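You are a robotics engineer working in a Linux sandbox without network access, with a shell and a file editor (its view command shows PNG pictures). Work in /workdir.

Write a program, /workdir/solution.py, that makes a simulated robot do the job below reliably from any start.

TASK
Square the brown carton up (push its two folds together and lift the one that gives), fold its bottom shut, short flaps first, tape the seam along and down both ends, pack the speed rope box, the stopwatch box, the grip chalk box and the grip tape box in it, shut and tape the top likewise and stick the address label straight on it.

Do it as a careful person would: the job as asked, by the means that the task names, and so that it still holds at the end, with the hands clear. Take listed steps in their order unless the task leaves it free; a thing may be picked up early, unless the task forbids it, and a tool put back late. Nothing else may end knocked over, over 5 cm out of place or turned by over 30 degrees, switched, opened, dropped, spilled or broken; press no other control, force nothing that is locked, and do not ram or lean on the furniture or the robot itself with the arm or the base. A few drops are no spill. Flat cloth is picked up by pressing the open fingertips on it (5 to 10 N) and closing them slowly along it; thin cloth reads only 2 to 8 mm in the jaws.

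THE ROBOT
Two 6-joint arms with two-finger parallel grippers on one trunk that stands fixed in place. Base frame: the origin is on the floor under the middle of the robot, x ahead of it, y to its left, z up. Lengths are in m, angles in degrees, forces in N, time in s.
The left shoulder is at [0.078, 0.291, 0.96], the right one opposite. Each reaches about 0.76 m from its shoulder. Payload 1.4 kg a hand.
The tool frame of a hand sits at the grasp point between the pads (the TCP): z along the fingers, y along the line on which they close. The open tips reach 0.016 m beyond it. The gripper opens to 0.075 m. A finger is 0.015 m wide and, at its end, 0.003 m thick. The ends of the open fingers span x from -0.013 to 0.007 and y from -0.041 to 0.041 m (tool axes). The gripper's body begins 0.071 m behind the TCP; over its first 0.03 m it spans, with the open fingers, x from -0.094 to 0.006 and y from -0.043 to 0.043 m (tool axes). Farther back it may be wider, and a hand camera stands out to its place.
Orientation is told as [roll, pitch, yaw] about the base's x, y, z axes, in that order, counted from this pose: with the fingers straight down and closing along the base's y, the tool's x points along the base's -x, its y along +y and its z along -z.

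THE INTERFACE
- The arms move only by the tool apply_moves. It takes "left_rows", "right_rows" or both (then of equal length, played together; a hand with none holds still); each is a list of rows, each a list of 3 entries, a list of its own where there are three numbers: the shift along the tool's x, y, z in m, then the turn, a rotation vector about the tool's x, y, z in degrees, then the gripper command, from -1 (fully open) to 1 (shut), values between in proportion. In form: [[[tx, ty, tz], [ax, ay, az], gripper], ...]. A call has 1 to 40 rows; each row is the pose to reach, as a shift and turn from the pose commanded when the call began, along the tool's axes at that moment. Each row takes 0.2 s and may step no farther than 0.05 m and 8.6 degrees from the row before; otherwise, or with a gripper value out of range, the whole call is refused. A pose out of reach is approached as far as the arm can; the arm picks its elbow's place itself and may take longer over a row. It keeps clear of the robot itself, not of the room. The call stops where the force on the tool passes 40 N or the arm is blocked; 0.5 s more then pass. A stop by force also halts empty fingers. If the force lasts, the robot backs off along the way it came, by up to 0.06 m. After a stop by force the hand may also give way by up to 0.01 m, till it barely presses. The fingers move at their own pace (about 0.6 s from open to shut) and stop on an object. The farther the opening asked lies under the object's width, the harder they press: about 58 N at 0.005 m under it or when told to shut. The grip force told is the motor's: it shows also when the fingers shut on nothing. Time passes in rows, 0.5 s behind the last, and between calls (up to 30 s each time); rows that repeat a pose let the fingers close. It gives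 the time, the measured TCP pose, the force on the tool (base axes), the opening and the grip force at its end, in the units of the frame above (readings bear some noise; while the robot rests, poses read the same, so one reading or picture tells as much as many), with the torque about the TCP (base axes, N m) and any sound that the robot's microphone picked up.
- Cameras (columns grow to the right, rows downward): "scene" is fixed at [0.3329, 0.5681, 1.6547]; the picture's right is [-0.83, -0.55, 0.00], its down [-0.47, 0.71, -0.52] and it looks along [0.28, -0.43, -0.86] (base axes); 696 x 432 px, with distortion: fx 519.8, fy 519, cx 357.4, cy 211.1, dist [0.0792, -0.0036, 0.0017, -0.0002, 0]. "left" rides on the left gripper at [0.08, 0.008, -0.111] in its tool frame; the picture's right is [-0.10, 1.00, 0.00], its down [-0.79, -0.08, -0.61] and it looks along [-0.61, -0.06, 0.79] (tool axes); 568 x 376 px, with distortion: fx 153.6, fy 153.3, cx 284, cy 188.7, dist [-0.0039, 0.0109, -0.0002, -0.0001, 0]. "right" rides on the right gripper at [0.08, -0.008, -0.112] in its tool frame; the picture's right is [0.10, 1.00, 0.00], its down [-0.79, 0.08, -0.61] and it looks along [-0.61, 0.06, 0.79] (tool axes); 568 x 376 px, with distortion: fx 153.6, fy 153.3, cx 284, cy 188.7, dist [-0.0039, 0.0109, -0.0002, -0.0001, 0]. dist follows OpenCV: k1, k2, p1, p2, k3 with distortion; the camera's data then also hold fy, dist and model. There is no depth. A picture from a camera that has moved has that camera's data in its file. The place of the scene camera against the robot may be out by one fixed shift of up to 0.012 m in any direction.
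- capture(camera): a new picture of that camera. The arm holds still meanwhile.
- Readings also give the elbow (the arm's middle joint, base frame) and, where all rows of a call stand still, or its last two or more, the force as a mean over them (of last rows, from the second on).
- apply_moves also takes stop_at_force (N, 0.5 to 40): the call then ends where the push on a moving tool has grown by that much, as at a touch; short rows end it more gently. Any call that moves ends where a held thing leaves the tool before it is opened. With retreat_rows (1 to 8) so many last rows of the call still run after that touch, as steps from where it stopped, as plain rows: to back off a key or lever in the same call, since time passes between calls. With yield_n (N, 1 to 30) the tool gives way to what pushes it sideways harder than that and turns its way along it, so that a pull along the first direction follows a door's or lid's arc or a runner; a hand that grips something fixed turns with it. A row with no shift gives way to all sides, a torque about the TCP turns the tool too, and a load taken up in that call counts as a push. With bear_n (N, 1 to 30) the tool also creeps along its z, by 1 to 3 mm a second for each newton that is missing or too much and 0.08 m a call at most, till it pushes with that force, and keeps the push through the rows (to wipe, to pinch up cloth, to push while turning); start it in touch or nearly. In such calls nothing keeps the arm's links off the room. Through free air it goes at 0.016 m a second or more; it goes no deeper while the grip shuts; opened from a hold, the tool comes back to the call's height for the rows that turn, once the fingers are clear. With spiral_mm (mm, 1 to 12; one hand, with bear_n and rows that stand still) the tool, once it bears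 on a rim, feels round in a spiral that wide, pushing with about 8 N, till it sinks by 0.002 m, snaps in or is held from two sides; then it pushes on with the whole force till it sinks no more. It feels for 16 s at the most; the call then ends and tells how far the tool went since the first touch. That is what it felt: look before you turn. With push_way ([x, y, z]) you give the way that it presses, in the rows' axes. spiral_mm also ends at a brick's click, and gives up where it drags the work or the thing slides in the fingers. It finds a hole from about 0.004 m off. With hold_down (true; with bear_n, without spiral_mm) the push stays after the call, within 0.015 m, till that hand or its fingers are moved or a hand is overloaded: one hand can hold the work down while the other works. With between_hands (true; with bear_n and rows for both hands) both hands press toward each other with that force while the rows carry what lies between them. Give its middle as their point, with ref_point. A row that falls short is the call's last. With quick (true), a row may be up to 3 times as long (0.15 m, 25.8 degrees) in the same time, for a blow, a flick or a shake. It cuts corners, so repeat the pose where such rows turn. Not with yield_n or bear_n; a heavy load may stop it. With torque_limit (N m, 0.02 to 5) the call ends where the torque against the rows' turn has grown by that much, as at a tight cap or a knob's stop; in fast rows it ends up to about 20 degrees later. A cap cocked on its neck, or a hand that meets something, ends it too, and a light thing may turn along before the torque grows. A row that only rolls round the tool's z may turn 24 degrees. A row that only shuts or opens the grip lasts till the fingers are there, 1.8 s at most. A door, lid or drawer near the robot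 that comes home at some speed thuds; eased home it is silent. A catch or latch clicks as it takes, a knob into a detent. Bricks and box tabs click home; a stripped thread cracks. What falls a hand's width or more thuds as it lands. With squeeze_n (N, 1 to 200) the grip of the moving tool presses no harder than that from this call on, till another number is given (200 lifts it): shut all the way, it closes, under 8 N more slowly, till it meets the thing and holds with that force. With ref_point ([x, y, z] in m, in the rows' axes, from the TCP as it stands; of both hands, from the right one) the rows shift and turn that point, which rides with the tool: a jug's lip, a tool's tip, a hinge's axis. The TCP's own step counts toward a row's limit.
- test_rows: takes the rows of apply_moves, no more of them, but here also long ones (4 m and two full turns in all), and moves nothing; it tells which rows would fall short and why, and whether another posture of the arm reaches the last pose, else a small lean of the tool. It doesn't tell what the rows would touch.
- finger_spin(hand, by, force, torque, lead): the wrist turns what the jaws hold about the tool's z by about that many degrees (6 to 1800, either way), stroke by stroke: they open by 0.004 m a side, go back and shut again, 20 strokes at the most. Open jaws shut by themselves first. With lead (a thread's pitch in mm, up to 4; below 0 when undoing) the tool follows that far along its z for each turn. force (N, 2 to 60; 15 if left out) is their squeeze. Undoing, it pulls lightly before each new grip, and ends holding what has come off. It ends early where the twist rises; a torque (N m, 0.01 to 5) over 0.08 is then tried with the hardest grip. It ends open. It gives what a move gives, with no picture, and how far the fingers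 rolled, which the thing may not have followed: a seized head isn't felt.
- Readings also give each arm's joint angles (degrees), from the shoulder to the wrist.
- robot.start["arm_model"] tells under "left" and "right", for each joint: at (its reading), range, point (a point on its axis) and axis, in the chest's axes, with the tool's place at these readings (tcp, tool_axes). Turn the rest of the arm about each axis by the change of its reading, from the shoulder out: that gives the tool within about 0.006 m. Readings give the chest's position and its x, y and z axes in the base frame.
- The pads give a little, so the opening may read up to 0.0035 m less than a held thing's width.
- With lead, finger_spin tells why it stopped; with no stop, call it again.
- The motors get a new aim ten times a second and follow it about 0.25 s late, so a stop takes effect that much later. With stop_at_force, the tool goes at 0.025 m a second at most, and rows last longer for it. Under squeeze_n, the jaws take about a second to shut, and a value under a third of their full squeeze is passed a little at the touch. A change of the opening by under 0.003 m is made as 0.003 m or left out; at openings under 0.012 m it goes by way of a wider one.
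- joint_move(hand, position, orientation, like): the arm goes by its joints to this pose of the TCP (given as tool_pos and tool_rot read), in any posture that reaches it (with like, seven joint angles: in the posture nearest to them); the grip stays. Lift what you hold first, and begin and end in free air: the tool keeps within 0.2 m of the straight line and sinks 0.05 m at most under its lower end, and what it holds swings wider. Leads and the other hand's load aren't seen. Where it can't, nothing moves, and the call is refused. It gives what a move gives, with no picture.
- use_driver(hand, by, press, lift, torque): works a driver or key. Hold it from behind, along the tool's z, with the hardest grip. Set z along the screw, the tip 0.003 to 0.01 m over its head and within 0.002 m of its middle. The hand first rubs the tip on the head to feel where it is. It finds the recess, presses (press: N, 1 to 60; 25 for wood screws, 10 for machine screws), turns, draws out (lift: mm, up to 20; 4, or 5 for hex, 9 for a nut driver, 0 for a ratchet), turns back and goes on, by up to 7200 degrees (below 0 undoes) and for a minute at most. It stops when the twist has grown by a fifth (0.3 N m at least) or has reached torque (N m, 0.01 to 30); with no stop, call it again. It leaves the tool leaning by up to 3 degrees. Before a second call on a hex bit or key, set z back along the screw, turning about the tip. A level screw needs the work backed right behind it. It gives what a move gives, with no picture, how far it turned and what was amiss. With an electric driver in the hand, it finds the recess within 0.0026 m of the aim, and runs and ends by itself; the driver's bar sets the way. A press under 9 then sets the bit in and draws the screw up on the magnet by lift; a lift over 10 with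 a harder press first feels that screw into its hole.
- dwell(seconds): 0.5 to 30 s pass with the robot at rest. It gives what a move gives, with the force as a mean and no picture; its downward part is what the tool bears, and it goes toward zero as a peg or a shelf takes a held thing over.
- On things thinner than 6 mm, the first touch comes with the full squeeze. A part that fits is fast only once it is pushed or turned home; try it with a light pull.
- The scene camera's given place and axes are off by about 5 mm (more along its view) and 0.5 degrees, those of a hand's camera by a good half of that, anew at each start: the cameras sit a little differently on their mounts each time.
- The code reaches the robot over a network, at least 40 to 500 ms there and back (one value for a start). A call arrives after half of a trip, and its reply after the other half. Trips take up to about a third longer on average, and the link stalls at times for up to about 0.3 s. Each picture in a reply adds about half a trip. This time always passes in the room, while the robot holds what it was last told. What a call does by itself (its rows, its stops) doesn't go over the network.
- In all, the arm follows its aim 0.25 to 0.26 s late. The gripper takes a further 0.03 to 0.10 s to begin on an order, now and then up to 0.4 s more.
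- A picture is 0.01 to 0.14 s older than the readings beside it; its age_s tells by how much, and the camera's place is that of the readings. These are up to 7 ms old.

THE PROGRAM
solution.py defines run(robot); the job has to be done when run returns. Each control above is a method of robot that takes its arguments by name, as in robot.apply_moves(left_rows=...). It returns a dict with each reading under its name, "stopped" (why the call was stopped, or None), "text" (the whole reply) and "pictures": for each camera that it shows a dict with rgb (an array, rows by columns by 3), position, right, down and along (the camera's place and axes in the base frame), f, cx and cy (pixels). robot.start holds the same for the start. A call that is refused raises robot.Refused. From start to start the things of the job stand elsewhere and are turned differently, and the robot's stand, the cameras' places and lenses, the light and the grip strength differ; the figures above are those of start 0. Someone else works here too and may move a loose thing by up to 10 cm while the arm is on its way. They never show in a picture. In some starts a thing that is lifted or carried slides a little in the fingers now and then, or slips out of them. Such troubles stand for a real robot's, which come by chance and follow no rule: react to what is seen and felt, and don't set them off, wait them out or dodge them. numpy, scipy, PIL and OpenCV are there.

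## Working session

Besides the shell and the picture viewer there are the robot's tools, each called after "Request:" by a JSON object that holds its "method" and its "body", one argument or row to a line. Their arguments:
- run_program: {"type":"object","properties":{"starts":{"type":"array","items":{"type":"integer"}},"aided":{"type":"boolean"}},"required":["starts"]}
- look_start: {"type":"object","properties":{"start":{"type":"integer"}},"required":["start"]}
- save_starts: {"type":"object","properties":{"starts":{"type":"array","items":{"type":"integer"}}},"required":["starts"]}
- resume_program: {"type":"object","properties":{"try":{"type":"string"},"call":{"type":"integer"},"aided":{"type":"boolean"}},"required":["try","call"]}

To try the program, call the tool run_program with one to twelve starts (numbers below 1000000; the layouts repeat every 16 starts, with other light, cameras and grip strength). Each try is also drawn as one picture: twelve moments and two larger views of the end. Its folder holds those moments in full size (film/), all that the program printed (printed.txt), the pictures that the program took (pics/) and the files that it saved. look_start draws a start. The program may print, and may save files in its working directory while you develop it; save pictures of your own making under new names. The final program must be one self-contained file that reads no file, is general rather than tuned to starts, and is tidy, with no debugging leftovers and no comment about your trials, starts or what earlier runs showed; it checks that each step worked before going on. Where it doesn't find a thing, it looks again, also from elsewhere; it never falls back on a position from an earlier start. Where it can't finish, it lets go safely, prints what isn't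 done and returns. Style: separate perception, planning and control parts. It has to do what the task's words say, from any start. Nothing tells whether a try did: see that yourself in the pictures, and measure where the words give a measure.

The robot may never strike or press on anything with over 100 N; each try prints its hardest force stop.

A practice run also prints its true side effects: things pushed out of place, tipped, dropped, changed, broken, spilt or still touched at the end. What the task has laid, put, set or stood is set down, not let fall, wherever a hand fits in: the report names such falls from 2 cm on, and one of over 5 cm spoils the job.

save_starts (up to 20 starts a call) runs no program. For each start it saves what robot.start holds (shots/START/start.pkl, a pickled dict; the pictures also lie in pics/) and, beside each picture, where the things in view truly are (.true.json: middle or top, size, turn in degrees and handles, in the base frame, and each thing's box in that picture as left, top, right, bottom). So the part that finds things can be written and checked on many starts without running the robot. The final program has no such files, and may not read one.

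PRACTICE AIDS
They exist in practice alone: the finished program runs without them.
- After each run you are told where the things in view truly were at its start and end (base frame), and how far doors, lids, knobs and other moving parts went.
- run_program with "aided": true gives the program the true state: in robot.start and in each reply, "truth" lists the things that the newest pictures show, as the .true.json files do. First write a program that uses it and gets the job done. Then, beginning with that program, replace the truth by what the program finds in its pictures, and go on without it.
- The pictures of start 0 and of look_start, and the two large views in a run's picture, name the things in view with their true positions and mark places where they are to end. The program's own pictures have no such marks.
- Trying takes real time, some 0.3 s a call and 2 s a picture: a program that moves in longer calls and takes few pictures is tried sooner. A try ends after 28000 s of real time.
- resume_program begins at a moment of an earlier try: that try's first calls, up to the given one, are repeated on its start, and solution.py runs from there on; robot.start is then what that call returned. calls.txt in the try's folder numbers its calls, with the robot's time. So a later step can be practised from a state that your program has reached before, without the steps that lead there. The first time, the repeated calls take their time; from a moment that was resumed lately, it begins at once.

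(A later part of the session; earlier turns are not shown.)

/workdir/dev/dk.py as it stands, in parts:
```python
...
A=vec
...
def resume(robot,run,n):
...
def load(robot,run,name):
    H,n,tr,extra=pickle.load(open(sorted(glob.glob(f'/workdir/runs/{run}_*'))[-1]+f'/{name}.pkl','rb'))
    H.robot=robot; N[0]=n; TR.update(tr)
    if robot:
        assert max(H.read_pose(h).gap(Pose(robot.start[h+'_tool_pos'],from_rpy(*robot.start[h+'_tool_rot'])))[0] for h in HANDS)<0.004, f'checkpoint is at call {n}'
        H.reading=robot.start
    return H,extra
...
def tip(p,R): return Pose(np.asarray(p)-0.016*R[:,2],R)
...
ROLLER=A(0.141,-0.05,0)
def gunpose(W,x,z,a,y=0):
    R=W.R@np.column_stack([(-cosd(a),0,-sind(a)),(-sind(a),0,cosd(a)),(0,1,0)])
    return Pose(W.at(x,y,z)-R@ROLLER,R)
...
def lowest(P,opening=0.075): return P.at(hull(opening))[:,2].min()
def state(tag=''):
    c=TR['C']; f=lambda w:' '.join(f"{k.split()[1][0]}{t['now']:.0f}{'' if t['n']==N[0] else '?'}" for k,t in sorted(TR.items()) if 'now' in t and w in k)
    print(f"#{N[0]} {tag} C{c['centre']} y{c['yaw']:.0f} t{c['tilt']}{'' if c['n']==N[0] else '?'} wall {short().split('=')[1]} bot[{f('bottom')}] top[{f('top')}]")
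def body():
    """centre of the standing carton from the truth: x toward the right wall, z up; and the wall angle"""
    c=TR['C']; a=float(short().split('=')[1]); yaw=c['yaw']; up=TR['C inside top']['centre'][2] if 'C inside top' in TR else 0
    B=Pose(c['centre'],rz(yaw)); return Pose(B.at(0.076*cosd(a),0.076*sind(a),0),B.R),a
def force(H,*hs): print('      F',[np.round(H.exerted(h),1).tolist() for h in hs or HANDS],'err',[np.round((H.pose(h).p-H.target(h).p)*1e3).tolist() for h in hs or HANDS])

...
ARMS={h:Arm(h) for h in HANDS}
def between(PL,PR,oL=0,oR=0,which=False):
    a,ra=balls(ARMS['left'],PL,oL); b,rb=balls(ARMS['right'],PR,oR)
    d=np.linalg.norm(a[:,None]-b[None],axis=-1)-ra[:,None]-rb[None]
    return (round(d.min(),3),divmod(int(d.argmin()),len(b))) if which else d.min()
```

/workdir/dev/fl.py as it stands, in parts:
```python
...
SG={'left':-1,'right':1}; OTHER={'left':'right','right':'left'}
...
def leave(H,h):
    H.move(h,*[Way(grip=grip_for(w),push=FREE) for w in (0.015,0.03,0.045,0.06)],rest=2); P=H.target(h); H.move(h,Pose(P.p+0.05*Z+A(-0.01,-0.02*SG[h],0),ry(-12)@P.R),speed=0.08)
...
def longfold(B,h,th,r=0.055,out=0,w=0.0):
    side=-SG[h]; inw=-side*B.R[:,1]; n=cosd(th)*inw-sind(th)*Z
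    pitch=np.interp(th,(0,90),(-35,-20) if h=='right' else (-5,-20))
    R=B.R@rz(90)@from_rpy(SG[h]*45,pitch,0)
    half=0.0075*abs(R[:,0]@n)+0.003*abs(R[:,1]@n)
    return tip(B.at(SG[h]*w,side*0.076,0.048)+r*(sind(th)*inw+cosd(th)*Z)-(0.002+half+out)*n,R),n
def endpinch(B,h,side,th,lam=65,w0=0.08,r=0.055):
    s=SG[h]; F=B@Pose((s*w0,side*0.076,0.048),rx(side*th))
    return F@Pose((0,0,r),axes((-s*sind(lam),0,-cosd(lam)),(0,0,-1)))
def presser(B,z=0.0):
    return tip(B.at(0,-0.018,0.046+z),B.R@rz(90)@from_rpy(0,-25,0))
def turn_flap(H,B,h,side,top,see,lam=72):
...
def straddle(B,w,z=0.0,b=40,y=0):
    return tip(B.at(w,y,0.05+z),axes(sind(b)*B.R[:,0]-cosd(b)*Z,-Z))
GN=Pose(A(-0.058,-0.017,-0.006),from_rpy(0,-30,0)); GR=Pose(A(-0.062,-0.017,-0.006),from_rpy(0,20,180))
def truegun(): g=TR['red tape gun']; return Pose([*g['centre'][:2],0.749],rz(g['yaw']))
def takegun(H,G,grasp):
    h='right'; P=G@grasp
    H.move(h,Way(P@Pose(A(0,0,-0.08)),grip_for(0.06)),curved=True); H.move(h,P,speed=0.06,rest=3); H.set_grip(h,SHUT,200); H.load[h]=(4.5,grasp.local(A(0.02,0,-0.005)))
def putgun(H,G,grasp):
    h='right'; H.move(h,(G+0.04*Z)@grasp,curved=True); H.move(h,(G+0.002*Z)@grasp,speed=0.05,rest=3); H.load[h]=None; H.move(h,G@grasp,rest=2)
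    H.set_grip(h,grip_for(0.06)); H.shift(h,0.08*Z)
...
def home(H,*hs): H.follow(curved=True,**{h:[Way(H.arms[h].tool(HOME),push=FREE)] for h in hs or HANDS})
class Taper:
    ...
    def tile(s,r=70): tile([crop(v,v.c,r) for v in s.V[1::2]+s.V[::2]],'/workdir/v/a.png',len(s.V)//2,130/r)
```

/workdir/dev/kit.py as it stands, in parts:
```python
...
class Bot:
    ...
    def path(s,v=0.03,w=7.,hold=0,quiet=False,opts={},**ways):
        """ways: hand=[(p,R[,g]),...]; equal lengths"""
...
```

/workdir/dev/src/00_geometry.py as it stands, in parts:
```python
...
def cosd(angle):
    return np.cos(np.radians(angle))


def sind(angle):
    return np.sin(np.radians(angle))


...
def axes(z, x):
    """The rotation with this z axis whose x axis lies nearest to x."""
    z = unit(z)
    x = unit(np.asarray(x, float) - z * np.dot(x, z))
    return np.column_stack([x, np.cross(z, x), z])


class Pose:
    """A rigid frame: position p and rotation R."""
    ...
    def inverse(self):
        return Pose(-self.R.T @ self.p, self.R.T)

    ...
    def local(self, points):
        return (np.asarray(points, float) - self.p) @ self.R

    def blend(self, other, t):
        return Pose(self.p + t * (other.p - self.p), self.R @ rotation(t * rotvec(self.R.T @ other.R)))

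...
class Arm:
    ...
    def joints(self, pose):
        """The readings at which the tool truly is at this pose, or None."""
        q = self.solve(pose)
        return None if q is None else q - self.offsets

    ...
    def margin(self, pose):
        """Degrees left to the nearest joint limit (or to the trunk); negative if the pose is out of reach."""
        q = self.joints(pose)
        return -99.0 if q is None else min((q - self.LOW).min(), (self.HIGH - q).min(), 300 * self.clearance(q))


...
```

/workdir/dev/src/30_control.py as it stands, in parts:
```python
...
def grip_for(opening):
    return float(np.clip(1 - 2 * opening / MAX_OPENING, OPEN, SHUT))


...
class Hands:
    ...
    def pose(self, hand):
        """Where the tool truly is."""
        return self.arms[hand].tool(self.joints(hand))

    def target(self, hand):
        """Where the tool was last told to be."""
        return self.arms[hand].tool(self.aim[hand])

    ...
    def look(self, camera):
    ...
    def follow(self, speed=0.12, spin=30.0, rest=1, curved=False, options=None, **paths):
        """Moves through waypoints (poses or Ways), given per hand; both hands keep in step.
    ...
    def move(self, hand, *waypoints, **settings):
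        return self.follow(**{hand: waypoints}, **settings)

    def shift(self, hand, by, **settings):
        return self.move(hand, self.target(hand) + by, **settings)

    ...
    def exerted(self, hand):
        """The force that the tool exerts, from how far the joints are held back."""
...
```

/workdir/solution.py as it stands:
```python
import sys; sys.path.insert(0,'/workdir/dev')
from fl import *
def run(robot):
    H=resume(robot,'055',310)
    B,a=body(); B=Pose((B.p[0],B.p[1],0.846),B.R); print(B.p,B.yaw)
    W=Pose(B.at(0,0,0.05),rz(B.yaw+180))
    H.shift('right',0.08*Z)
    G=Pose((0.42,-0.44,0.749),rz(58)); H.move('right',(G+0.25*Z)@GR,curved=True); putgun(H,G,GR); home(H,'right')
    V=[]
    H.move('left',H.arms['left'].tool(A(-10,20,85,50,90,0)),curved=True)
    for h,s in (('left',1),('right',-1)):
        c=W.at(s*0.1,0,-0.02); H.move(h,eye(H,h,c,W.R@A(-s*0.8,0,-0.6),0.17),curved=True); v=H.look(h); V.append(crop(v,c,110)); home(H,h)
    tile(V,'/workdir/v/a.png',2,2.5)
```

```bash
cd /workdir; cat > dev/an23.py <<'E'
import sys; sys.path.insert(0,'/workdir/dev')
from fl import *
import itertools
R_,L_=ARMS['right'],ARMS['left']
for yaw,x,z in itertools.product((-35,),(0.46,0.49,0.52),(0.846,0.771)):
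    B=Pose((x,-0.08,z),rz(yaw)); print(yaw,x,z)
    for lam in (50,60,72):
        print('  endpinch lam',lam,[[round(L_.margin(endpinch(B,'left',side,th,lam))) for th in (0,35,68)] for side in (1,-1)],'clear',[round(between(endpinch(B,'left',1,th,lam),presser(B),0,0.075),3) for th in (0,35,68)],'right',[[round(R_.margin(endpinch(B,'right',side,th,lam))) for th in (0,35,68)] for side in (1,-1)])
    print('  presser',round(R_.margin(presser(B))),'straddle',round(L_.margin(straddle(B,-0.06))),round(L_.margin(straddle(B,-0.06,0.07))))
    print('  longfold',[[round(ARMS[h].margin(longfold(B,h,th)[0])) for th in (28,60,92)] for h in HANDS],[round(between(*[longfold(B,h,th)[0] for h in HANDS]),3) for th in (28,60,92)])
    W=Pose(B.at(0,0,0.05),rz(yaw+180))
    print('  straddle-gun',[round(between(straddle(B,-0.06),gunpose(W,*p)@GR,0.075,0.02),3) for p in ((-0.115,-0.05,95),(-0.09,0.012,85),(-0.04,0.012,80),(0,0.012,80))])
E
python3 dev/an23.py
```

```text
-35 0.46 0.846
  endpinch lam 50 [[53, 44, 26], [32, 35, 33]] clear [np.float64(0.038), np.float64(0.012), np.float64(0.013)] right [[-99, -99, -99], [-99, -99, -99]]
  endpinch lam 60 [[48, 43, 25], [27, 29, 27]] clear [np.float64(0.05), np.float64(0.023), np.float64(0.024)] right [[-99, -99, -99], [-99, -99, -99]]
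  endpinch lam 72 [[40, 40, 18], [22, 23, 14]] clear [np.float64(0.058), np.float64(0.031), np.float64(0.03)] right [[-99, -99, -99], [-99, -99, -99]]
  presser 46 straddle 42 55Traceback (most recent call last):
  File "/workdir/dev/an23.py", line 10, in <module>
    print('  longfold',[[round(ARMS[h].margin(longfold(B,h,th)[0])) for th in (28,60,92)] for h in HANDS],[round(between(*[longfold(B,h,th)[0] for h in HANDS]),3) for th in (28,60,92)])
                                                                                                                 ~~~~~~~^^^^^^^^^^^^^^^^^^^^^^^^^^^^^^^^^^^^^^^
  File "/workdir/dev/dk.py", line 120, in between
    a,ra=balls(ARMS['left'],PL,oL); b,rb=balls(ARMS['right'],PR,oR)
                                         ~~~~~^^^^^^^^^^^^^^^^^^^^^
  File "/workdir/dev/dk.py", line 112, in balls
    q=arm.solve(P); (s,e,w,c),T=arm.chain(q); o=opening/2
                                ~~~~~~~~~^^^
  File "/workdir/dev/src/00_geometry.py", line 137, in chain
    R = rz(s * q[0])
               ~^^^
TypeError: 'NoneType' object is not subscriptable
```

```bash
cd /workdir; tail -n +3 runs/020_*/solution.py; cut -c1-200 runs/020_*/printed.txt | tail -12; cat > dev/an24.py <<'E'
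import sys; sys.path.insert(0,'/workdir/dev')
from fl import *
import itertools
def hand(h,c,yaw,el,fw,roll):
    s=SG[h]; B=Pose(c,rz(yaw)); z=-s*B.R[:,0]*cosd(el)*cosd(fw)+B.R[:,1]*cosd(el)*sind(fw)-sind(el)*Z
    return tip(B.at(s*0.103,0,0),axes(z,Z)@rz(s*roll))
for x,y in ((0.42,-0.08),(0.46,-0.08),(0.46,-0.13)):
  for h in HANDS:
    res=[]
    for el,fw,r0,d in itertools.product((10,20,30),(0,10,20,30),range(-180,180,15),(1,-1)):
        ps=[hand(h,A(x,y,z),-90,el,fw,r0+d*r) for z,r in ((0.83,0),(0.88,45),(0.88,90),(0.86,135),(0.79,180))]
        m=min(ARMS[h].margin(p) for p in ps); lo=min(lowest(p,0) for p in ps)
        if lo>0.745 and max(abs(np.diff([ARMS[h].joints(p)[5] if m>-50 else 0 for p in ps])))<100: res.append((round(m),el,fw,r0,d,round(lo,3)))
    print(x,y,h,sorted(res)[::-1][:4],'|',sorted([r for r in res if r[1]+r[2]<=35])[::-1][:3])
E
python3 dev/an24.py
```

```text
def run(robot):
    H,e=load(robot,'012','sq'); a=63.7
    C=Pose(TR['C']['centre'],rz(TR['C']['yaw'])); C.p[2]=0.722
    h=0.15*sind(a); T0=Pose(C.at(0.075*cosd(a),0,h/2+0.002),C.R)
    grip={}; at={}
    for hand,s,beta in (('right',1,45),('left',-1,35)):
        R=rz(90)@ry(-55)@from_rpy(s*beta,0,0); at[hand]=A(0,s*0.041,0.012)
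        grip[hand]=Pose(A(s*0.102+0.025/np.tan(np.radians(a)),-0.025,0.025)-R@at[hand],R)
        print(hand,lowest(T0@grip[hand]),H.arms[hand].margin(T0@grip[hand]))
    S={'right':1,'left':-1}
    def ways(T,f,out=0,up=0): return {k:[Way((T@(grip[k]+A(S[k]*out,0,0)))+up*Z,OPEN,-S[k]*f*T.R[:,0],at[k])] for k in HANDS}
    H.shift('right',A(0,-0.03,0.06))
    H.follow(curved=True,**ways(T0,0,0.04,0.1)); H.follow(**ways(T0,0,0.02),speed=0.08); H.follow(**ways(T0,0,0),speed=0.04); H.follow(**ways(T0,7),rest=3); show(H); H.look('right'); print(short())
    def T(phi,lift=0.012):
        p=T0.p+(A(0.42,-0.04,0)-T0.p)*phi/90; p[2]=0.722+0.123*sind(phi)+(h/2+0.002)*cosd(phi)+lift
        return Pose(p,T0.R@rx(-phi))
    for seq in ((0,15,30),(45,60),(75,90)):
        w=[ways(T(p),7) for p in seq]; H.follow(speed=0.06,rest=2,**{k:[x[k][0] for x in w] for k in HANDS}); show(H); H.look('right'); print(short(),T(seq[-1]).at(-0.033,0,-h/2)); H.look('scene')
    H.follow(**ways(T(90,0),7),speed=0.03,rest=2); H.look('right'); print(short())
    H.follow(**ways(T(90,0),0),rest=2); H.follow(**ways(T(90,0),0,0.025),speed=0.04); H.look('right'); print(short()); H.follow(**ways(T(90,0),0,0.06,0.1)); H.look('left'); H.look('right'); H.look('scene'); carton()
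    save('up',H)
  File "<frozen runpy>", line 88, in _run_code
  File "solution.py", line 20, in run
    w=[ways(T(p),7) for p in seq]; H.follow(speed=0.06,rest=2,**{k:[x[k][0] for x in w] for k in HANDS}); show(H); H.look('right'); print(short(),T(seq[-1]).at(-0.033,0,-h/2)); H.look('scene')
                                   ~~~~~~~~^^^^^^^^^^^^^^^^^^^^^^^^^^^^^^^^^^^^^^^^^^^^^^^^^^^^^^^^^^^^^
  File "/workdir/dev/src/30_control.py", line 143, in follow
    q = self.reach(hand, pose) if way.pose else q_before
        ~~~~~~~~~~^^^^^^^^^^^^
  File "/workdir/dev/src/30_control.py", line 160, in reach
    raise Failed(f"the {hand} hand cannot reach {np.round(pose.p, 3).tolist()}")
sol.Failed: the left hand cannot reach [0.444, 0.089, 0.871]
0.42 -0.08 left [(31, 30, 20, 120, 1, np.float64(0.75)), (31, 30, 20, -60, -1, np.float64(0.781)), (30, 30, 0, -30, -1, np.float64(0.756)), (29, 30, 30, 105, 1, np.float64(0.765))] | [(30, 30, 0, -30, -1, np.float64(0.756)), (29, 20, 10, -60, -1, np.float64(0.758)), (22, 30, 0, -45, -1, np.float64(0.766))]
0.42 -0.08 right [(29, 30, 20, -30, -1, np.float64(0.756)), (28, 30, 10, 0, -1, np.float64(0.755)), (28, 30, 10, -180, 1, np.float64(0.752)), (28, 30, 0, 15, -1, np.float64(0.752))] | [(28, 30, 0, 15, -1, np.float64(0.752)), (22, 30, 0, 0, -1, np.float64(0.755)), (22, 30, 0, -180, 1, np.float64(0.752))]
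0.46 -0.08 left [(32, 30, 20, 120, 1, np.float64(0.75)), (32, 30, 20, -60, -1, np.float64(0.781)), (31, 30, 10, -45, -1, np.float64(0.766)), (31, 30, 0, -30, -1, np.float64(0.756))] | [(31, 30, 0, -30, -1, np.float64(0.756)), (27, 20, 10, -60, -1, np.float64(0.758)), (19, 30, 0, -45, -1, np.float64(0.766))]
0.46 -0.08 right [(34, 30, 30, -45, -1, np.float64(0.766)), (30, 30, 20, -30, -1, np.float64(0.756)), (28, 30, 10, -15, -1, np.float64(0.752)), (27, 30, 10, 0, -1, np.float64(0.755))] | [(23, 30, 0, 15, -1, np.float64(0.752)), (23, 30, 0, 0, -1, np.float64(0.755)), (23, 30, 0, -180, 1, np.float64(0.752))]
0.46 -0.13 left [(31, 30, 30, 105, 1, np.float64(0.765)), (31, 30, 30, -75, -1, np.float64(0.784)), (29, 20, 10, -60, -1, np.float64(0.758)), (28, 30, 0, -45, -1, np.float64(0.766))] | [(29, 20, 10, -60, -1, np.float64(0.758)), (28, 30, 0, -45, -1, np.float64(0.766)), (23, 30, 0, -30, -1, np.float64(0.756))]
0.46 -0.13 right [(31, 30, 30, -30, -1, np.float64(0.756)), (28, 30, 20, -15, -1, np.float64(0.752)), (28, 30, 10, 0, -1, np.float64(0.755)), (28, 30, 10, -180, 1, np.float64(0.752))] | [(11, 30, 0, 45, -1, np.float64(0.766)), (10, 30, 0, 30, -1, np.float64(0.756)), (9, 30, 0, 15, -1, np.float64(0.752))]
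```

```bash
cd /workdir; cat >> dev/fl.py <<'E'
def sidefold(B,h,th,r=0.055,out=0):
    side=-SG[h]; inw=-side*B.R[:,1]; n=cosd(th)*inw-sind(th)*Z
    R=axes(sind(42)*B.R[:,0]-cosd(42)*Z+0.15*inw,-Z) if h=='left' else axes(sind(38)*inw-cosd(38)*Z-0.15*B.R[:,0],-Z)
    half=0.0075*abs(R[:,0]@n)+0.003*abs(R[:,1]@n)
    return tip(B.at(SG[h]*0.015,side*0.076,0.048)+r*(sind(th)*inw+cosd(th)*Z)-(0.002+half+out)*n,R),n
def astride(B,th,up=0,r=0.052,w=-0.06):
    half=0.076-r*sind(th)+0.002*cosd(th)
    return straddle(B,w,r*cosd(th)+0.003+up),grip_for(2*half)
def holder(W,up=0):
    d=A(cosd(-60),sind(-60),0); return W@tip(A(0.04,-0.052,up),axes(-sind(60)*d-cosd(60)*Z,-Z)@rz(270))
def truebody():
    B,a=body(); return B
E
cat > solution.py <<'E'
import sys; sys.path.insert(0,'/workdir/dev')
from fl import *
def run(robot):
    H=resume(robot,'046',177); mock=hasattr(robot,'MOCK')
    B0=Pose((0.445,-0.052,0.846),rz(-89)); B=Pose((0.485,-0.06,0.846),rz(-35))
    def see(tag): H.look('scene'); state(tag); force(H)
    H.move('right',H.target('right')+A(-0.03,-0.1,0.04)); home(H,'right')
    G=B0.inverse()@H.target('left')
    H.move('left',Way(push=FREE),*[B0.blend(B,t)@G for t in (0.25,0.5,0.75,1)],speed=0.06,rest=3)
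    leave(H,'left'); H.look('left'); state('turned')
    if not mock: B=truebody()
    print(B.p,B.yaw)
    far=turn_flap(H,B,'left',1,68,lambda t:0); next(far)
    H.move('right',Way(presser(B,0.1),OPEN),curved=True); H.move('right',presser(B,0.03),Way(presser(B,0),push=-3*Z),speed=0.06,rest=3); see('pressed')
    next(far)
    H.move('right',Way(presser(B,0.02)-0.01*B.R[:,1],push=FREE),presser(B,0.1),presser(B,0.1)-0.15*B.R[:,1],speed=0.08)
    next(far); see('far')
    H.shift('left',0.04*Z-0.05*B.R[:,1]-0.02*B.R[:,0])
    for _ in turn_flap(H,B,'left',-1,68,lambda t:0): pass
    H.look('left'); state('near')
    if not mock: B=truebody()
    def ways(th,M,r=0.055,out=0,up=0):
        w={h:sidefold(B,h,th,r,out) for h in HANDS}; print('  clear',round(between(w['left'][0],w['right'][0]),3),[round(ARMS[h].margin(w[h][0])) for h in HANDS])
        return {h:[Way(T+up*Z,SHUT,M/r*n)] for h,(T,n) in w.items()}
    H.shift('left',0.06*Z)
    H.follow(curved=True,**ways(28,0,out=0.015,up=0.04)); H.follow(speed=0.06,rest=2,**ways(28,0,out=0.012))
    for th,M in ((35,.1),(45,.25),(60,.32),(75,.33),(92,.4)): H.follow(speed=0.04,rest=1,**ways(th,M))
    see('shut')
    for th in (70,50): H.follow(speed=0.05,**ways(th,0))
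    H.follow(**ways(45,0,out=0.03,up=0.02)); see('free')
    home(H,'right')
    takegun(H,truegun(),GN); H.shift('right',0.04*Z); putgun(H,Pose(A(0.42,-0.44,0.749),rz(58)),GN); H.look('right')
    takegun(H,Pose(A(0.42,-0.44,0.749),rz(58)) if mock else truegun(),GR); H.shift('right',0.12*Z,rest=3); H.look('left')
    if not mock: B=truebody()
    H.move('left',Way(astride(B,45,0.04)[0],OPEN),curved=True); H.move('left',astride(B,45,0.005)[0],speed=0.05)
    H.move('left',*[Way(*astride(B,th),push=-f*Z) for th,f in ((55,5),(65,9),(75,12),(85,14),(90,16))],speed=0.04,rest=3); see('straddle'); H.look('left'); print(B.p,B.yaw)
E
python3 dev/mock.py -v | grep -E "clear|mock|Error|Failed"
```

```text
mock ok, calls 242 clock 457.1
  clear 0.075 [57, 43]
  clear 0.07 [57, 43]
  clear 0.037 [60, 45]
  clear 0.021 [61, 46]
  clear 0.003 [63, 48]
  clear -0.009 [66, 50]
  clear -0.016 [67, 53]
  clear -0.006 [65, 50]
  clear 0.014 [62, 47]
  clear 0.062 [56, 42]
```

```bash
cd /workdir; cat > dev/an25.py <<'E'
import sys; sys.path.insert(0,'/workdir/dev')
from fl import *
import itertools
def sf(B,h,th,b,k,w,r=0.055):
    side=-SG[h]; inw=-side*B.R[:,1]; n=cosd(th)*inw-sind(th)*Z
    R=axes(sind(b)*B.R[:,0]-cosd(b)*Z+k*inw,-Z) if h=='left' else axes(sind(b)*inw-cosd(b)*Z-k*B.R[:,0],-Z)
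    return tip(B.at(SG[h]*w,side*0.076,0.048)+r*(sind(th)*inw+cosd(th)*Z)-0.007*n,R)
res=[]
for bl,kl,br,kr,w in itertools.product((35,45),(0.15,0.35,0.55),(30,40),(0.15,0.35,0.55),(0.015,0.025)):
    c=m=99
    for x,z,y in itertools.product((0.46,0.51),(0.846,0.771),(-0.04,-0.14)):
        B=Pose((x,y,z),rz(-35))
        for th in (28,92):
            L,R=sf(B,'left',th,bl,kl,w),sf(B,'right',th,br,kr,w); m=min(m,ARMS['left'].margin(L),ARMS['right'].margin(R))
            if m>0: c=min(c,between(L,R))
    if m>12: res.append((round(c,3),round(m),bl,kl,br,kr,w))
for r in sorted(res)[::-1][:12]: print(r)
E
python3 dev/an25.py
```

```text
(np.float64(0.056), 18, 45, 0.55, 40, 0.35, 0.025)
(np.float64(0.043), 13, 35, 0.55, 40, 0.35, 0.025)
(np.float64(0.042), 20, 45, 0.55, 40, 0.35, 0.015)
(np.float64(0.04), 36, 45, 0.55, 40, 0.15, 0.025)
(np.float64(0.04), 18, 45, 0.35, 40, 0.35, 0.025)
(np.float64(0.027), 13, 35, 0.55, 40, 0.15, 0.025)
(np.float64(0.025), 37, 45, 0.55, 40, 0.15, 0.015)
(np.float64(0.025), 24, 45, 0.55, 30, 0.15, 0.025)
(np.float64(0.025), 20, 45, 0.35, 40, 0.35, 0.015)
(np.float64(0.025), 13, 35, 0.35, 40, 0.35, 0.025)
(np.float64(0.024), 36, 45, 0.35, 40, 0.15, 0.025)
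(np.float64(0.024), 18, 45, 0.15, 40, 0.35, 0.025)
```

```bash
cd /workdir; sed -i 's/R=axes(sind(42)\*B.R\[:,0\]-cosd(42)\*Z+0.15\*inw,-Z) if h==.left. else axes(sind(38)\*inw-cosd(38)\*Z-0.15\*B.R\[:,0\],-Z)/R=axes(sind(45)*B.R[:,0]-cosd(45)*Z+0.55*inw,-Z) if h=="left" else axes(sind(40)*inw-cosd(40)*Z-0.2*B.R[:,0],-Z)/; s/tip(B.at(SG\[h\]\*0.015,side/tip(B.at(SG[h]*0.022,side/' dev/fl.py; python3 dev/mock.py -v | grep -E "clear|mock|Error|Failed"
```

```text
mock ok, calls 242 clock 458.1
  clear 0.117 [52, 42]
  clear 0.112 [52, 42]
  clear 0.082 [53, 44]
  clear 0.068 [54, 45]
  clear 0.054 [55, 47]
  clear 0.044 [55, 50]
  clear 0.039 [56, 53]
  clear 0.047 [55, 49]
  clear 0.063 [54, 46]
  clear 0.106 [52, 41]
```

Request:
{"method": "resume_program", "body": {
  "try": "046_start9",
  "call": 177,
  "aided": true
}}

```text
start 9: the program ran to its end; ended at 470 s after 65 calls; force stops 0; side effects: pp carton back is still touched; pp carton left bottom is still touched; pp carton back bottom is still touched; pp gun is still touched; picture: runs/057_start9/film.png
truly, at the start (base frame, m): brown carton middle [0.385, 0.005, 0.724], turned -90.0 degrees; speed rope box middle [0.447, 0.346, 0.738], turned 101.0 degrees; brown carton inside top [0.343, 0.005, 0.8], turned -90.0 degrees; stopwatch box middle [0.315, 0.2, 0.734], turned 3.0 degrees; grip chalk box middle [0.476, 0.181, 0.738], turned 15.0 degrees; grip tape box middle [0.598, 0.126, 0.737], turned -85.0 degrees; address label middle [0.586, -0.26, 0.795], turned -90.0 degrees; red tape gun middle [0.414, -0.426, 0.749], turned 10.0 degrees; brown carton left bottom flap middle [0.303, 0.03, 0.73], turned to 0.0 degrees (shut 90.0, open 0.0); brown carton left wall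 middle [0.385, 0.03, 0.73], turned to 2.0 degrees (shut 90.0, open 0.0); brown carton front bottom flap middle [0.299, 0.005, 0.724], turned to 0.0 degrees (shut 90.0, open 0.0); brown carton left top flap middle [0.467, 0.03, 0.73], turned to 0.0 degrees (shut 90.0, open 0.0); brown carton front top flap middle [0.471, 0.005, 0.724], turned to 0.0 degrees (shut 90.0, open 0.0); brown carton right bottom flap middle [0.303, -0.17, 0.726], turned to -0.0 degrees (shut 90.0, open 0.0); game ball middle [0.305, -0.715, 0.733], turned 90.0 degrees; brown carton right wall middle [0.385, -0.17, 0.726], turned to 2.0 degrees (shut 90.0, open 0.0)
truly, at the end (base frame, m): brown carton middle [0.441, -0.154, 0.846], turned -24.0 degrees; speed rope box middle [0.447, 0.346, 0.738], turned 101.0 degrees; brown carton inside top [0.473, -0.084, 0.888], turned -24.0 degrees; stopwatch box middle [0.315, 0.2, 0.734], turned 3.0 degrees; grip chalk box middle [0.476, 0.181, 0.738], turned 15.0 degrees; grip tape box middle [0.598, 0.126, 0.737], turned -85.0 degrees; brown carton left bottom flap middle [0.417, -0.06, 0.891], turned to 89.0 degrees (shut 90.0, open 0.0); brown carton left wall middle [0.383, -0.043, 0.846], turned to 87.7 degrees (shut 90.0, open 0.0); red tape gun middle [0.42, -0.44, 0.873], turned 58.0 degrees; brown carton back bottom flap middle [0.5, -0.038, 0.924], turned to 39.4 degrees (shut 90.0, open 0.0); brown carton back wall middle [0.51, -0.016, 0.846], turned to 92.3 degrees (shut 90.0, open 0.0); brown carton front bottom flap middle [0.453, -0.128, 0.92], turned to 46.7 degrees (shut 90.0, open 0.0); brown carton left top flap middle [0.383, -0.043, 0.763], turned to 0.0 degrees (shut 90.0, open 0.0); brown carton right bottom flap middle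 [0.534, -0.11, 0.891], turned to 88.4 degrees (shut 90.0, open 0.0); brown carton back top flap middle [0.51, -0.014, 0.76], turned to -2.6 degrees (shut 90.0, open 0.0); brown carton right wall middle [0.568, -0.126, 0.846], turned to 87.7 degrees (shut 90.0, open 0.0)
truly, parts that move: brown carton left bottom flap turns from 90 (shut) to 0 (open) degrees: 0 at the start, 0 to 140.7 on the way, 89 at the end; brown carton left wall turns from 90 (shut) to 0 (open) degrees: 2 at the start, 2 to 133.3 on the way, 87.7 at the end; brown carton front bottom flap turns from 90 (shut) to 0 (open) degrees: 0 at the start, -3.6 to 90.3 on the way, 46.7 at the end; brown carton left top flap turns from 90 (shut) to 0 (open) degrees: 0 at the start, 0 to 0 on the way, 0 at the end; brown carton front top flap turns from 90 (shut) to 0 (open) degrees: 0 at the start, -1.2 to 1.8 on the way, 1.8 at the end; brown carton right bottom flap turns from 90 (shut) to 0 (open) degrees: -0 at the start, -0 to 150.6 on the way, 88.4 at the end; brown carton right wall turns from 90 (shut) to 0 (open) degrees: 2 at the start, 2 to 133.3 on the way, 87.7 at the end; brown carton back wall turns from 90 (shut) to 0 (open) degrees: 178 at the start, 46.7 to 178 on the way, 92.3 at the end
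#183 turned C[0.44, -0.122, 0.846] y-37 t90 wall 87.3 bot[b-1 f-0 l80 r81] top[b2? f-0 l0 r0?]
[ 0.485 -0.06   0.846] -35.0
#189 pressed C[0.447, -0.121, 0.846] y-35 t90 wall 87.4 bot[b0 f-0 l94 r93] top[b1? f-0 l0 r0?]
      F [[-2.4, 1.5, 0.9], [0.1, -0.1, -1.0]] err [[2.0, -1.0, 1.0], [-6.0, -1.0, -7.0]]
#197 far C[0.447, -0.121, 0.846] y-35 t90 wall 87.4 bot[b38 f-1 l83 r88] top[b0 f-0? l0 r0?]
      F [[-0.5, -0.0, 0.8], [0.5, 0.2, -0.5]] err [[-1.0, 3.0, -4.0], [-2.0, -1.0, -0.0]]
#208 near C[0.444, -0.119, 0.846] y-36 t90 wall 88.1 bot[b30 f33 l88 r88] top[b1 f-0 l0 r0?]
  clear 0.117 [52, 42]
  clear 0.112 [52, 42]
  clear 0.082 [53, 44]
  clear 0.068 [54, 45]
  clear 0.054 [55, 47]
  clear 0.044 [55, 50]
  clear 0.039 [56, 53]
#217 shut C[0.44, -0.131, 0.846] y-34 t90 wall 88.4 bot[b90 f90 l90 r90] top[b-1 f2 l0? r0?]
      F [[0.6, -1.8, -8.8], [-0.7, -0.5, -5.9]] err [[3.0, 6.0, -3.0], [-0.0, -2.0, -6.0]]
  clear 0.047 [55, 49]
  clear 0.063 [54, 46]
  clear 0.106 [52, 41]
#221 free C[0.445, -0.133, 0.846] y-30 t90 wall 87.4 bot[b47 f47 l89 r89] top[b-0 f1 l0? r0?]
      F [[0.2, -0.3, -0.2], [0.2, 0.3, -0.0]] err [[-0.0, 1.0, -2.0], [-2.0, -2.0, -1.0]]
#241 straddle C[0.441, -0.154, 0.846] y-24 t90 wall 87.7 bot[b39 f47 l89 r88?] top[b-3 f2 l0 r0?]
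      F [[4.5, -3.6, -21.3], [0.5, -0.2, -0.7]] err [[-21.0, 18.0, -8.0], [1.0, 1.0, 3.0]]
[ 0.485 -0.06   0.846] -35.0
```

```bash
cd /workdir; tail -9 runs/057*/calls.txt | cut -c1-100; cat >> dev/fl.py <<'E'
def mocked(H): return type(H.robot).__name__=='Mock'
E
cat > solution.py <<'E'
import sys; sys.path.insert(0,'/workdir/dev')
from fl import *
def run(robot):
    H=resume(robot,'057',237)
    def see(tag): H.look('scene'); state(tag); force(H)
    B=truebody(); print(B.p,B.yaw)
    H.move('left',Way(astride(B,45,0.04)[0],OPEN),curved=True); H.move('left',astride(B,45,0.005)[0],speed=0.05)
    H.move('left',*[Way(*astride(B,th),push=-f*Z) for th,f in ((55,5),(65,9),(75,12),(85,14),(90,16))],speed=0.04,rest=3); see('straddle'); H.look('left')
    B=truebody(); print(B.p,B.yaw)
    T=Taper(H,B,B.yaw+180); st=T.step; T.hold=16; W=T.W
    st(-0.16,-0.03,95,look=False,curved=True,speed=0.1); st(-0.125,-0.05,95,look=False); st(-0.115,-0.05,95,(5,0)); st(-0.115,-0.005,95,(5,0),False)
    st(-0.115,0.0,95,(1,0),False); st(-0.112,0.024,90,look=False); st(-0.09,0.022,85,look=False); st(-0.09,0.012,85,(0,-5),False); st(-0.04,0.012,80,(1,-5),False); st(0.0,0.012,80,(1,-5))
    T.hold=0
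    H.move('left',Way(push=FREE),H.target('left')+0.03*Z,Way(H.target('left')+0.04*Z+0.03*B.R[:,1],SHUT),holder(W,0.03),speed=0.08); H.move('left',holder(W),Way(push=-12*Z),speed=0.05,rest=2); T.see('holder')
    T.hold=12
    st(0.05,0.012,60,(1,-5),False); st(0.09,0.012,45,(1,-5)); st(0.097,0.012,42,(0,-1),False); st(0.125,0.02,38,look=False); st(0.125,-0.008,38,look=False); st(0.115,-0.01,38,(-5,0)); st(0.115,-0.05,38,(-5,0))
    st(0.115,-0.05,50,(-3,0)); st(0.12,-0.05,62,(-3,0)); st(0.15,-0.05,62)
    T.tile(60)
E
python3 dev/mock.py
```

```text
234 456.6 s apply_moves
235 458.9 s apply_moves
236 461.4 s apply_moves
237 461.6 s capture
238 464.1 s apply_moves
239 465.8 s apply_moves
240 469.1 s apply_moves
241 469.3 s capture
242 469.6 s capture
[ 0.4859 -0.069   0.846 ] -29.999999999999996
#241 straddle C[0.445, -0.133, 0.846] y-30 t90? wall 87.4 bot[b47? f47? l89? r89?] top[b-0? f1? l0? r0?]
      F [[1.6, -0.1, 0.6], [0.4, -0.3, -0.5]] err [[-72.0, 56.0, -87.0], [0.0, 1.0, 2.0]]
[ 0.4859 -0.069   0.846 ] -29.999999999999996

workdir/solution.py')['run'](m)
                                          ~~~~~~~~~~~~~~~~~~~~~~~~~~~~~~~~~~~~~~~~~~~~~^^^
  File "/workdir/solution.py", line 11, in run
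    st(-0.16,-0.03,95,look=False,curved=True,speed=0.1); st(-0.125,-0.05,95,look=False); st(-0.115,-0.05,95,(5,0)); st(-0.115,-0.005,95,(5,0),False)
    ~~^^^^^^^^^^^^^^^^^^^^^^^^^^^^^^^^^^^^^^^^^^^^^^^^^
  File "/workdir/dev/fl.py", line 64, in step
    H.follow(**w,**{'speed':0.04,'rest':3 if look else 0,**k})
    ~~~~~~~~^^^^^^^^^^^^^^^^^^^^^^^^^^^^^^^^^^^^^^^^^^^^^^^^^^
  File "/workdir/dev/src/30_control.py", line 145, in follow
    q = self.reach(hand, pose) if way.pose else q_before
        ~~~~~~~~~~^^^^^^^^^^^^
  File "/workdir/dev/src/30_control.py", line 162, in reach
    raise Failed(f"the {hand} hand cannot reach {np.round(pose.p, 3).tolist()}")
sol.Failed: the right hand cannot reach [0.671, -0.169, 1.065]
```

```bash
cd /workdir; python3 - <<'E'
import sys; sys.path.insert(0,'/workdir/dev')
from fl import *
import itertools
R_=ARMS['right']
for hd,x in itertools.product((142,146,150),(0.47,0.49,0.51)):
    o=[]
    for top in (0.896,0.821):
        W=Pose((x,-0.07,top),rz(hd))
        o.append([round(R_.margin(gunpose(W,*p)@GR)) for p in ((-0.14,-0.04,95),(-0.14,-0.04,85),(-0.14,0.03,85),(-0.115,0.024,85),(-0.115,0.024,75),(0.125,0.02,38),(0.115,-0.05,38),(0.15,-0.05,62))])
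    print(hd,x,o)
E
sed -i 's/st(-0.16,-0.03,95,look=False,curved=True,speed=0.1); st(-0.125,-0.05,95,look=False); st(-0.115,-0.05,95,(5,0)); st(-0.115,-0.005,95,(5,0),False)/st(-0.14,0.03,80,look=False,curved=True,speed=0.1); st(-0.135,-0.05,85,look=False); st(-0.115,-0.05,85,(5,0)); st(-0.115,-0.005,85,(5,0),False)/; s/st(-0.115,0.0,95,(1,0),False); st(-0.112,0.024,90,look=False); st(-0.09,0.022,85,look=False); st(-0.09,0.012,85,(0,-5),False)/st(-0.115,0.0,85,(1,0),False); st(-0.112,0.024,82,look=False); st(-0.09,0.022,80,look=False); st(-0.09,0.012,80,(0,-5),False)/' solution.py; python3 dev/mock.py
```

```text
142 0.47 [[39, 46, 46, 48, 56, 45, 29, 42], [39, 46, 46, 48, 56, 27, 8, 25]]
142 0.49 [[39, 45, 37, 47, 55, 48, 31, 45], [39, 45, 45, 47, 55, 29, 11, 30]]
142 0.51 [[27, 45, 25, 39, 55, 51, 34, 49], [39, 45, 45, 47, 55, 31, 15, 35]]
146 0.47 [[36, 42, 39, 44, 51, 47, 28, 42], [36, 42, 42, 44, 51, 26, 7, 25]]
146 0.49 [[28, 42, 28, 42, 51, 49, 30, 45], [36, 42, 42, 44, 51, 28, 9, 30]]
146 0.51 [[6, 42, 9, 31, 50, 51, 32, 49], [36, 42, 42, 44, 50, 30, 13, 34]]
150 0.47 [[29, 39, 30, 41, 47, 44, 27, 42], [33, 39, 39, 41, 47, 25, 6, 25]]
150 0.49 [[9, 39, 14, 34, 47, 45, 29, 44], [33, 39, 39, 40, 47, 27, 8, 30]]
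150 0.51 [[-99, 34, -99, 20, 47, 46, 31, 46], [24, 39, 36, 40, 47, 29, 11, 34]]
mock ok, calls 282 clock 523.9
```

Request:
{"method": "resume_program", "body": {
  "try": "057_start9",
  "call": 237,
  "aided": true
}}

```text
start 9: the program ran to its end; ended at 532 s after 45 calls; force stops 0; side effects: pp carton back bottom is still touched; pp gun is still touched; picture: runs/058_start9/film.png
truly, at the start (base frame, m): brown carton middle [0.385, 0.005, 0.724], turned -90.0 degrees; speed rope box middle [0.447, 0.346, 0.738], turned 101.0 degrees; brown carton inside top [0.343, 0.005, 0.8], turned -90.0 degrees; stopwatch box middle [0.315, 0.2, 0.734], turned 3.0 degrees; grip chalk box middle [0.476, 0.181, 0.738], turned 15.0 degrees; grip tape box middle [0.598, 0.126, 0.737], turned -85.0 degrees; address label middle [0.586, -0.26, 0.795], turned -90.0 degrees; red tape gun middle [0.414, -0.426, 0.749], turned 10.0 degrees; brown carton left bottom flap middle [0.303, 0.03, 0.73], turned to 0.0 degrees (shut 90.0, open 0.0); brown carton left wall middle [0.385, 0.03, 0.73], turned to 2.0 degrees (shut 90.0, open 0.0); brown carton front bottom flap middle [0.299, 0.005, 0.724], turned to 0.0 degrees (shut 90.0, open 0.0); brown carton left top flap middle [0.467, 0.03, 0.73], turned to 0.0 degrees (shut 90.0, open 0.0); brown carton front top flap middle [0.471, 0.005, 0.724], turned to 0.0 degrees (shut 90.0, open 0.0); brown carton right bottom flap middle [0.303, -0.17, 0.726], turned to -0.0 degrees (shut 90.0, open 0.0); game ball middle [0.305, -0.715, 0.733], turned 90.0 degrees; brown carton right wall middle [0.385, -0.17, 0.726], turned to 2.0 degrees (shut 90.0, open 0.0)
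truly, at the end (base frame, m): speed rope box middle [0.447, 0.346, 0.738], turned 101.0 degrees; brown carton inside top [0.489, -0.063, 0.888], turned -27.0 degrees; stopwatch box middle [0.315, 0.2, 0.734], turned 3.0 degrees; grip chalk box middle [0.476, 0.181, 0.738], turned 15.0 degrees; grip tape box middle [0.598, 0.126, 0.737], turned -85.0 degrees; brown carton back bottom flap middle [0.513, -0.032, 0.894], turned to 90.3 degrees (shut 90.0, open 0.0); brown carton left bottom flap middle [0.435, -0.037, 0.89], turned to 90.0 degrees (shut 90.0, open 0.0); brown carton back wall middle [0.53, 0.002, 0.846], turned to 92.6 degrees (shut 90.0, open 0.0); red tape gun middle [0.343, 0.016, 1.009], turned -32.0 degrees; brown carton left wall middle [0.402, -0.018, 0.846], turned to 87.4 degrees (shut 90.0, open 0.0); brown carton front bottom flap middle [0.472, -0.098, 0.894], turned to 90.3 degrees (shut 90.0, open 0.0); brown carton back top flap middle [0.53, 0.001, 0.76], turned to 1.7 degrees (shut 90.0, open 0.0); brown carton left top flap middle [0.402, -0.018, 0.764], turned to 0.0 degrees (shut 90.0, open 0.0); carton leaflet middle [0.754, 0.06, 0.853], turned -90.0 degrees
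truly, parts that move: brown carton left bottom flap turns from 90 (shut) to 0 (open) degrees: 0 at the start, 0 to 95.2 on the way, 90 at the end; brown carton left wall turns from 90 (shut) to 0 (open) degrees: 2 at the start, 2 to 89.5 on the way, 87.4 at the end; brown carton front bottom flap turns from 90 (shut) to 0 (open) degrees: 0 at the start, -1.2 to 90.3 on the way, 90.3 at the end; brown carton left top flap turns from 90 (shut) to 0 (open) degrees: 0 at the start, 0 to 0 on the way, 0 at the end; brown carton front top flap turns from 90 (shut) to 0 (open) degrees: 0 at the start, -1 to 1.7 on the way, 0.4 at the end; brown carton right bottom flap turns from 90 (shut) to 0 (open) degrees: -0 at the start, -0 to 93.6 on the way, 90 at the end; brown carton right wall turns from 90 (shut) to 0 (open) degrees: 2 at the start, 2 to 89.5 on the way, 87.4 at the end; brown carton back bottom flap turns from 90 (shut) to 0 (open) degrees: -1.4 at the start, -1.4 to 90.3 on the way, 90.3 at the end
[ 0.4859 -0.069   0.846 ] -29.999999999999996
#241 straddle C[0.444, -0.13, 0.846] y-31 t90 wall 87.4 bot[b90 f90 l90 r90] top[b0 f1 l0 r0?]
      F [[2.7, -1.3, -18.0], [0.5, -0.2, -0.8]] err [[-14.0, 7.0, -6.0], [1.0, 0.0, 4.0]]
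[ 0.4861 -0.0667  0.846 ] -31.0
#247 (-0.115, -0.05, 85, (5, 0)) C[0.446, -0.129, 0.846] y-30 t90 wall 87.4 bot[b90 f90 l90 r90] top[b1 f0 l0 r0?]
     roller by arm [-107.    1.  -48.] gun true-arm [-5.  7.  1.] F [ 7.4  1.9 -3.3]
   !! 248 apply_moves None ['heard: rip']
   !! 253 apply_moves None ['heard: rip']
   !! 254 apply_moves None ['heard: rip']
#256 (0.0, 0.012, 80, (1, -5)) C[0.446, -0.129, 0.846] y-30 t90 wall 87.4 bot[b90 f90 l90 r90] top[b1 f0 l0 r0?]
     roller by arm [ 6. -2. 11.] gun true-arm [-1.  5.  1.] F [ 1.2  0.6 -4.9]
   !! 258 apply_moves None ['heard: rip']
#260 holder C[0.446, -0.129, 0.846] y-30 t90 wall 87.4 bot[b90 f90 l90 r90] top[b1 f0? l0 r0?]
     roller by arm [ 7. -2. 11.] gun true-arm [-1.  4.  1.] F [ 1.3  1.1 -4.6]
   !! 261 apply_moves None ['heard: rip, rip']
   !! 262 apply_moves None ['heard: rip, rip, rip']
#264 (0.09, 0.012, 45, (1, -5)) C[0.446, -0.129, 0.846] y-30 t90 wall 87.4 bot[b90 f90 l90 r90] top[b1 f0? l0 r0?]
     roller by arm [96. -5.  9.] gun true-arm [-5.  4.  1.] F [ 1.8  1.3 -5.5]
   !! 268 apply_moves None ['heard: snap']
#270 (0.115, -0.01, 38, (-5, 0)) C[0.454, -0.132, 0.846] y-27 t90 wall 87.4 bot[b90 f90 l90 r90] top[b2 f0? l0 r0?]
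     roller by arm [63. 41. 10.] gun true-arm [-3.  2.  1.] F [2.5 1.6 0.2]
#273 (0.115, -0.05, 38, (-5, 0)) C[0.454, -0.132, 0.846] y-27 t90 wall 87.4 bot[b90 f90 l90 r90] top[b2 f0? l0 r0?]
     roller by arm [51. 30.  7.] gun true-arm [-3.  2.  2.] F [ 2.8  0.7 -7. ]
   !! 274 apply_moves None ['heard: rip']
#276 (0.115, -0.05, 50, (-3, 0)) C[0.454, -0.132, 0.846] y-27 t90 wall 87.4 bot[b90 f90 l90 r90] top[b2 f0? l0 r0?]
     roller by arm [62. -2. 10.] gun true-arm [-3.  3.  1.] F [ 1.7 -0.4 -6.1]
#279 (0.12, -0.05, 62, (-3, 0)) C[0.454, -0.132, 0.846] y-27 t90 wall 87.4 bot[b90 f90 l90 r90] top[b2 f0? l0 r0?]
     roller by arm [ 64. -18.  12.] gun true-arm [-2.  3.  1.] F [ 1.4  0.5 -5. ]
   !! 280 apply_moves None ['heard: rip']
#282 (0.15, -0.05, 62, (0, 0)) C[0.454, -0.132, 0.846] y-27 t90 wall 87.4 bot[b90 f90 l90 r90] top[b2 f0? l0 r0?]
     roller by arm [146.  -3. -34.] gun true-arm [-3.  3. -1.] F [-0.6 -5.7 -2.5]
```

View /workdir/v/a.png

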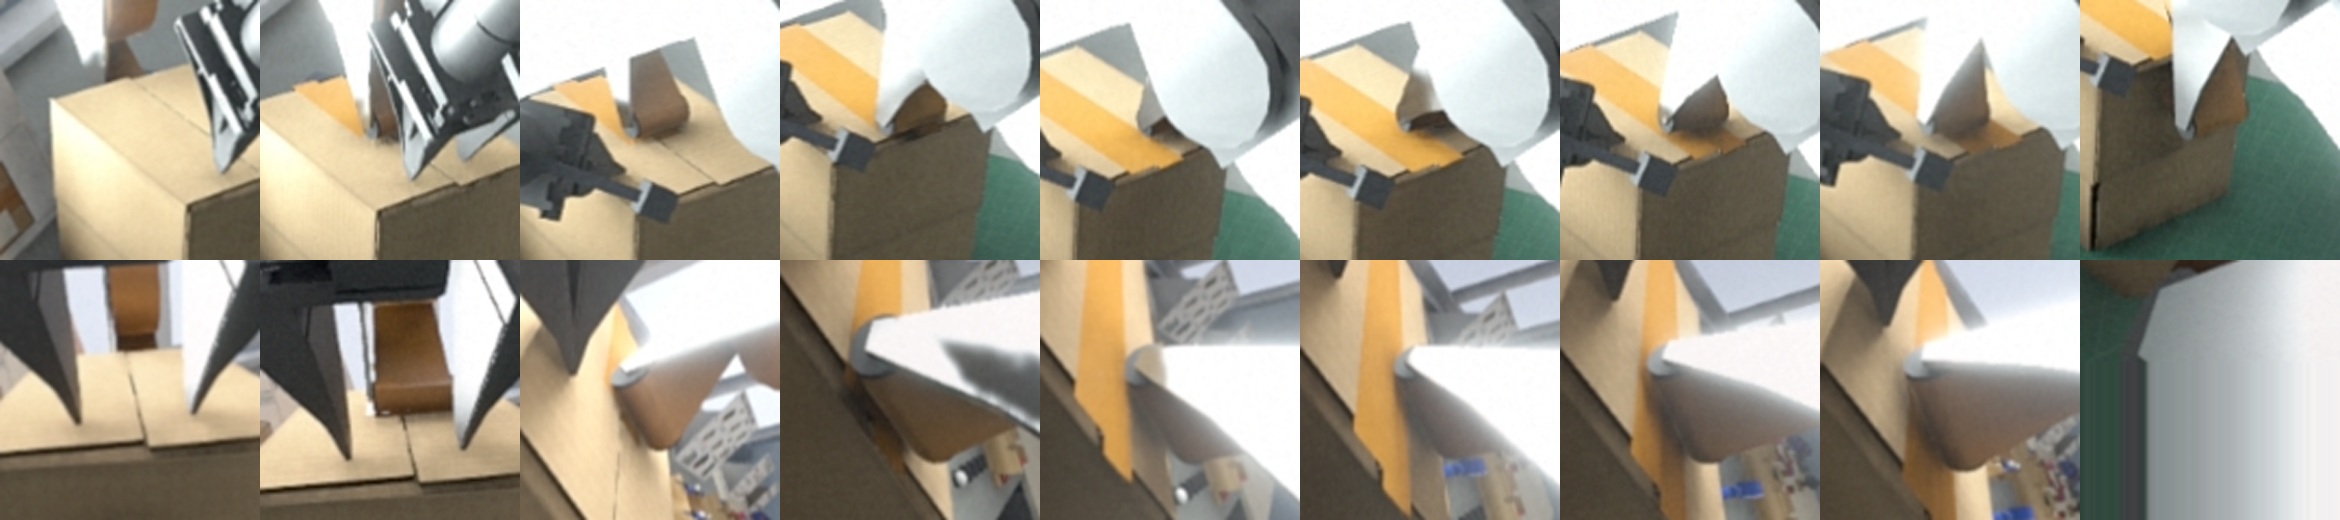

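```bash
cd /workdir; cat > dev/hist.py <<'E'
import sys; sys.path.insert(0,'/workdir/dev')
from fl import *
def states(run,a=0,b=9999):
    f=open(sorted(glob.glob(f'/workdir/runs/{run}_*'))[-1]+'/states.pkl','rb')
    while True:
        try: k,d=pickle.load(f)
        except EOFError: return
        if a<=k<=b: yield (k,*pickle.loads(d))
E
python3 - <<'E'
import sys; sys.path.insert(0,'/workdir/dev')
from hist import *
W=Pose((0.4861,-0.0667,0.896),rz(149))
for k,H,tr,keep in states('058',261,272):
    G=H.pose('right')@GR.inverse(); T=H.target('right')@GR.inverse()
    print(k,np.round(W.local(G.at(ROLLER))*1e3),np.round(W.local(T.at(ROLLER))*1e3),np.round(H.joints('right')-H.aim['right'],1),np.round(H.joints('right')),between(H.pose('left'),H.pose('right'),0,0.02,True),np.round(H.exerted('left'),1))
E
```

```text
261 [56. -4. 12.] [50.  0. 12.] [ 0.1  0.2 -0.1 -0.3 -0.8  0.7] [ 45. -11. 117.   2.  86. -34.] (np.float64(0.132), (3, 20)) [  0.7  -0.6 -11.3]
262 [96. -5.  9.] [90.  0. 12.] [ 0.1  0.2  0.1 -0.6 -0.9  0.7] [ 66. -12. 128. -11. 111. -42.] (np.float64(0.092), (25, 14)) [  0.7  -0.6 -11.3]
263 [96. -5.  9.] [90.  0. 12.] [ 0.1  0.2  0.1 -0.6 -0.9  0.7] [ 66. -12. 128. -11. 111. -42.] (np.float64(0.092), (25, 14)) [  0.7  -0.6 -11.3]
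264 [96. -5.  9.] [90.  0. 12.] [ 0.1  0.2  0.1 -0.6 -0.9  0.7] [ 66. -12. 128. -11. 111. -42.] (np.float64(0.092), (25, 14)) [  0.7  -0.6 -11.3]
265 [100.  -4.  11.] [97.  0. 12.] [-0.1 -0.   0.1 -0.7 -0.5  0.6] [ 70. -11. 129. -14. 115. -45.] (np.float64(0.089), (25, 14)) [  0.4  -0.5 -11.3]
266 [127.  -6.  22.] [125.   0.  20.] [-0.   0.1  0.2 -1.6 -0.2 -0.2] [ 78.  -8. 128. -17. 124. -47.] (np.float64(0.074), (25, 21)) [  0.4  -0.5 -11.3]
267 [125.  -3.  -3.] [125.   0.  -8.] [ 0.2  0.  -0.2 -0.9  0.5 -0.5] [ 78.  -5. 132. -24. 125. -48.] (np.float64(0.077), (24, 8)) [  0.4  -0.5 -11.3]
268 [63. 41. 10.] [115.   0. -10.] [-2.3 -0.5  0.5  2.4  5.8 -6. ] [ 74.  -6. 134. -21. 129. -54.] (np.float64(0.09), (24, 8)) [ -1.7   1.8 -11.2]
269 [63. 41. 10.] [115.   0. -10.] [-2.3 -0.5  0.5  2.4  5.8 -6. ] [ 74.  -6. 134. -21. 129. -54.] (np.float64(0.09), (24, 8)) [ -1.7   1.8 -11.2]
270 [63. 41. 10.] [115.   0. -10.] [-2.3 -0.5  0.5  2.4  5.8 -6. ] [ 74.  -6. 134. -21. 129. -54.] (np.float64(0.09), (24, 8)) [ -1.7   1.8 -11.2]
271 [51. 30.  7.] [115.   0. -50.] [ -2.2  -0.9  -0.3  -2.8   7.9 -11.4] [ 74.  -1. 139. -37. 131. -59.] (np.float64(0.089), (24, 8)) [ -1.7   1.8 -11.3]
272 [51. 30.  7.] [115.   0. -50.] [ -2.2  -0.9  -0.3  -2.8   7.9 -11.4] [ 74.  -1. 139. -37. 131. -59.] (np.float64(0.089), (24, 8)) [ -1.7   1.8 -11.3]
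```

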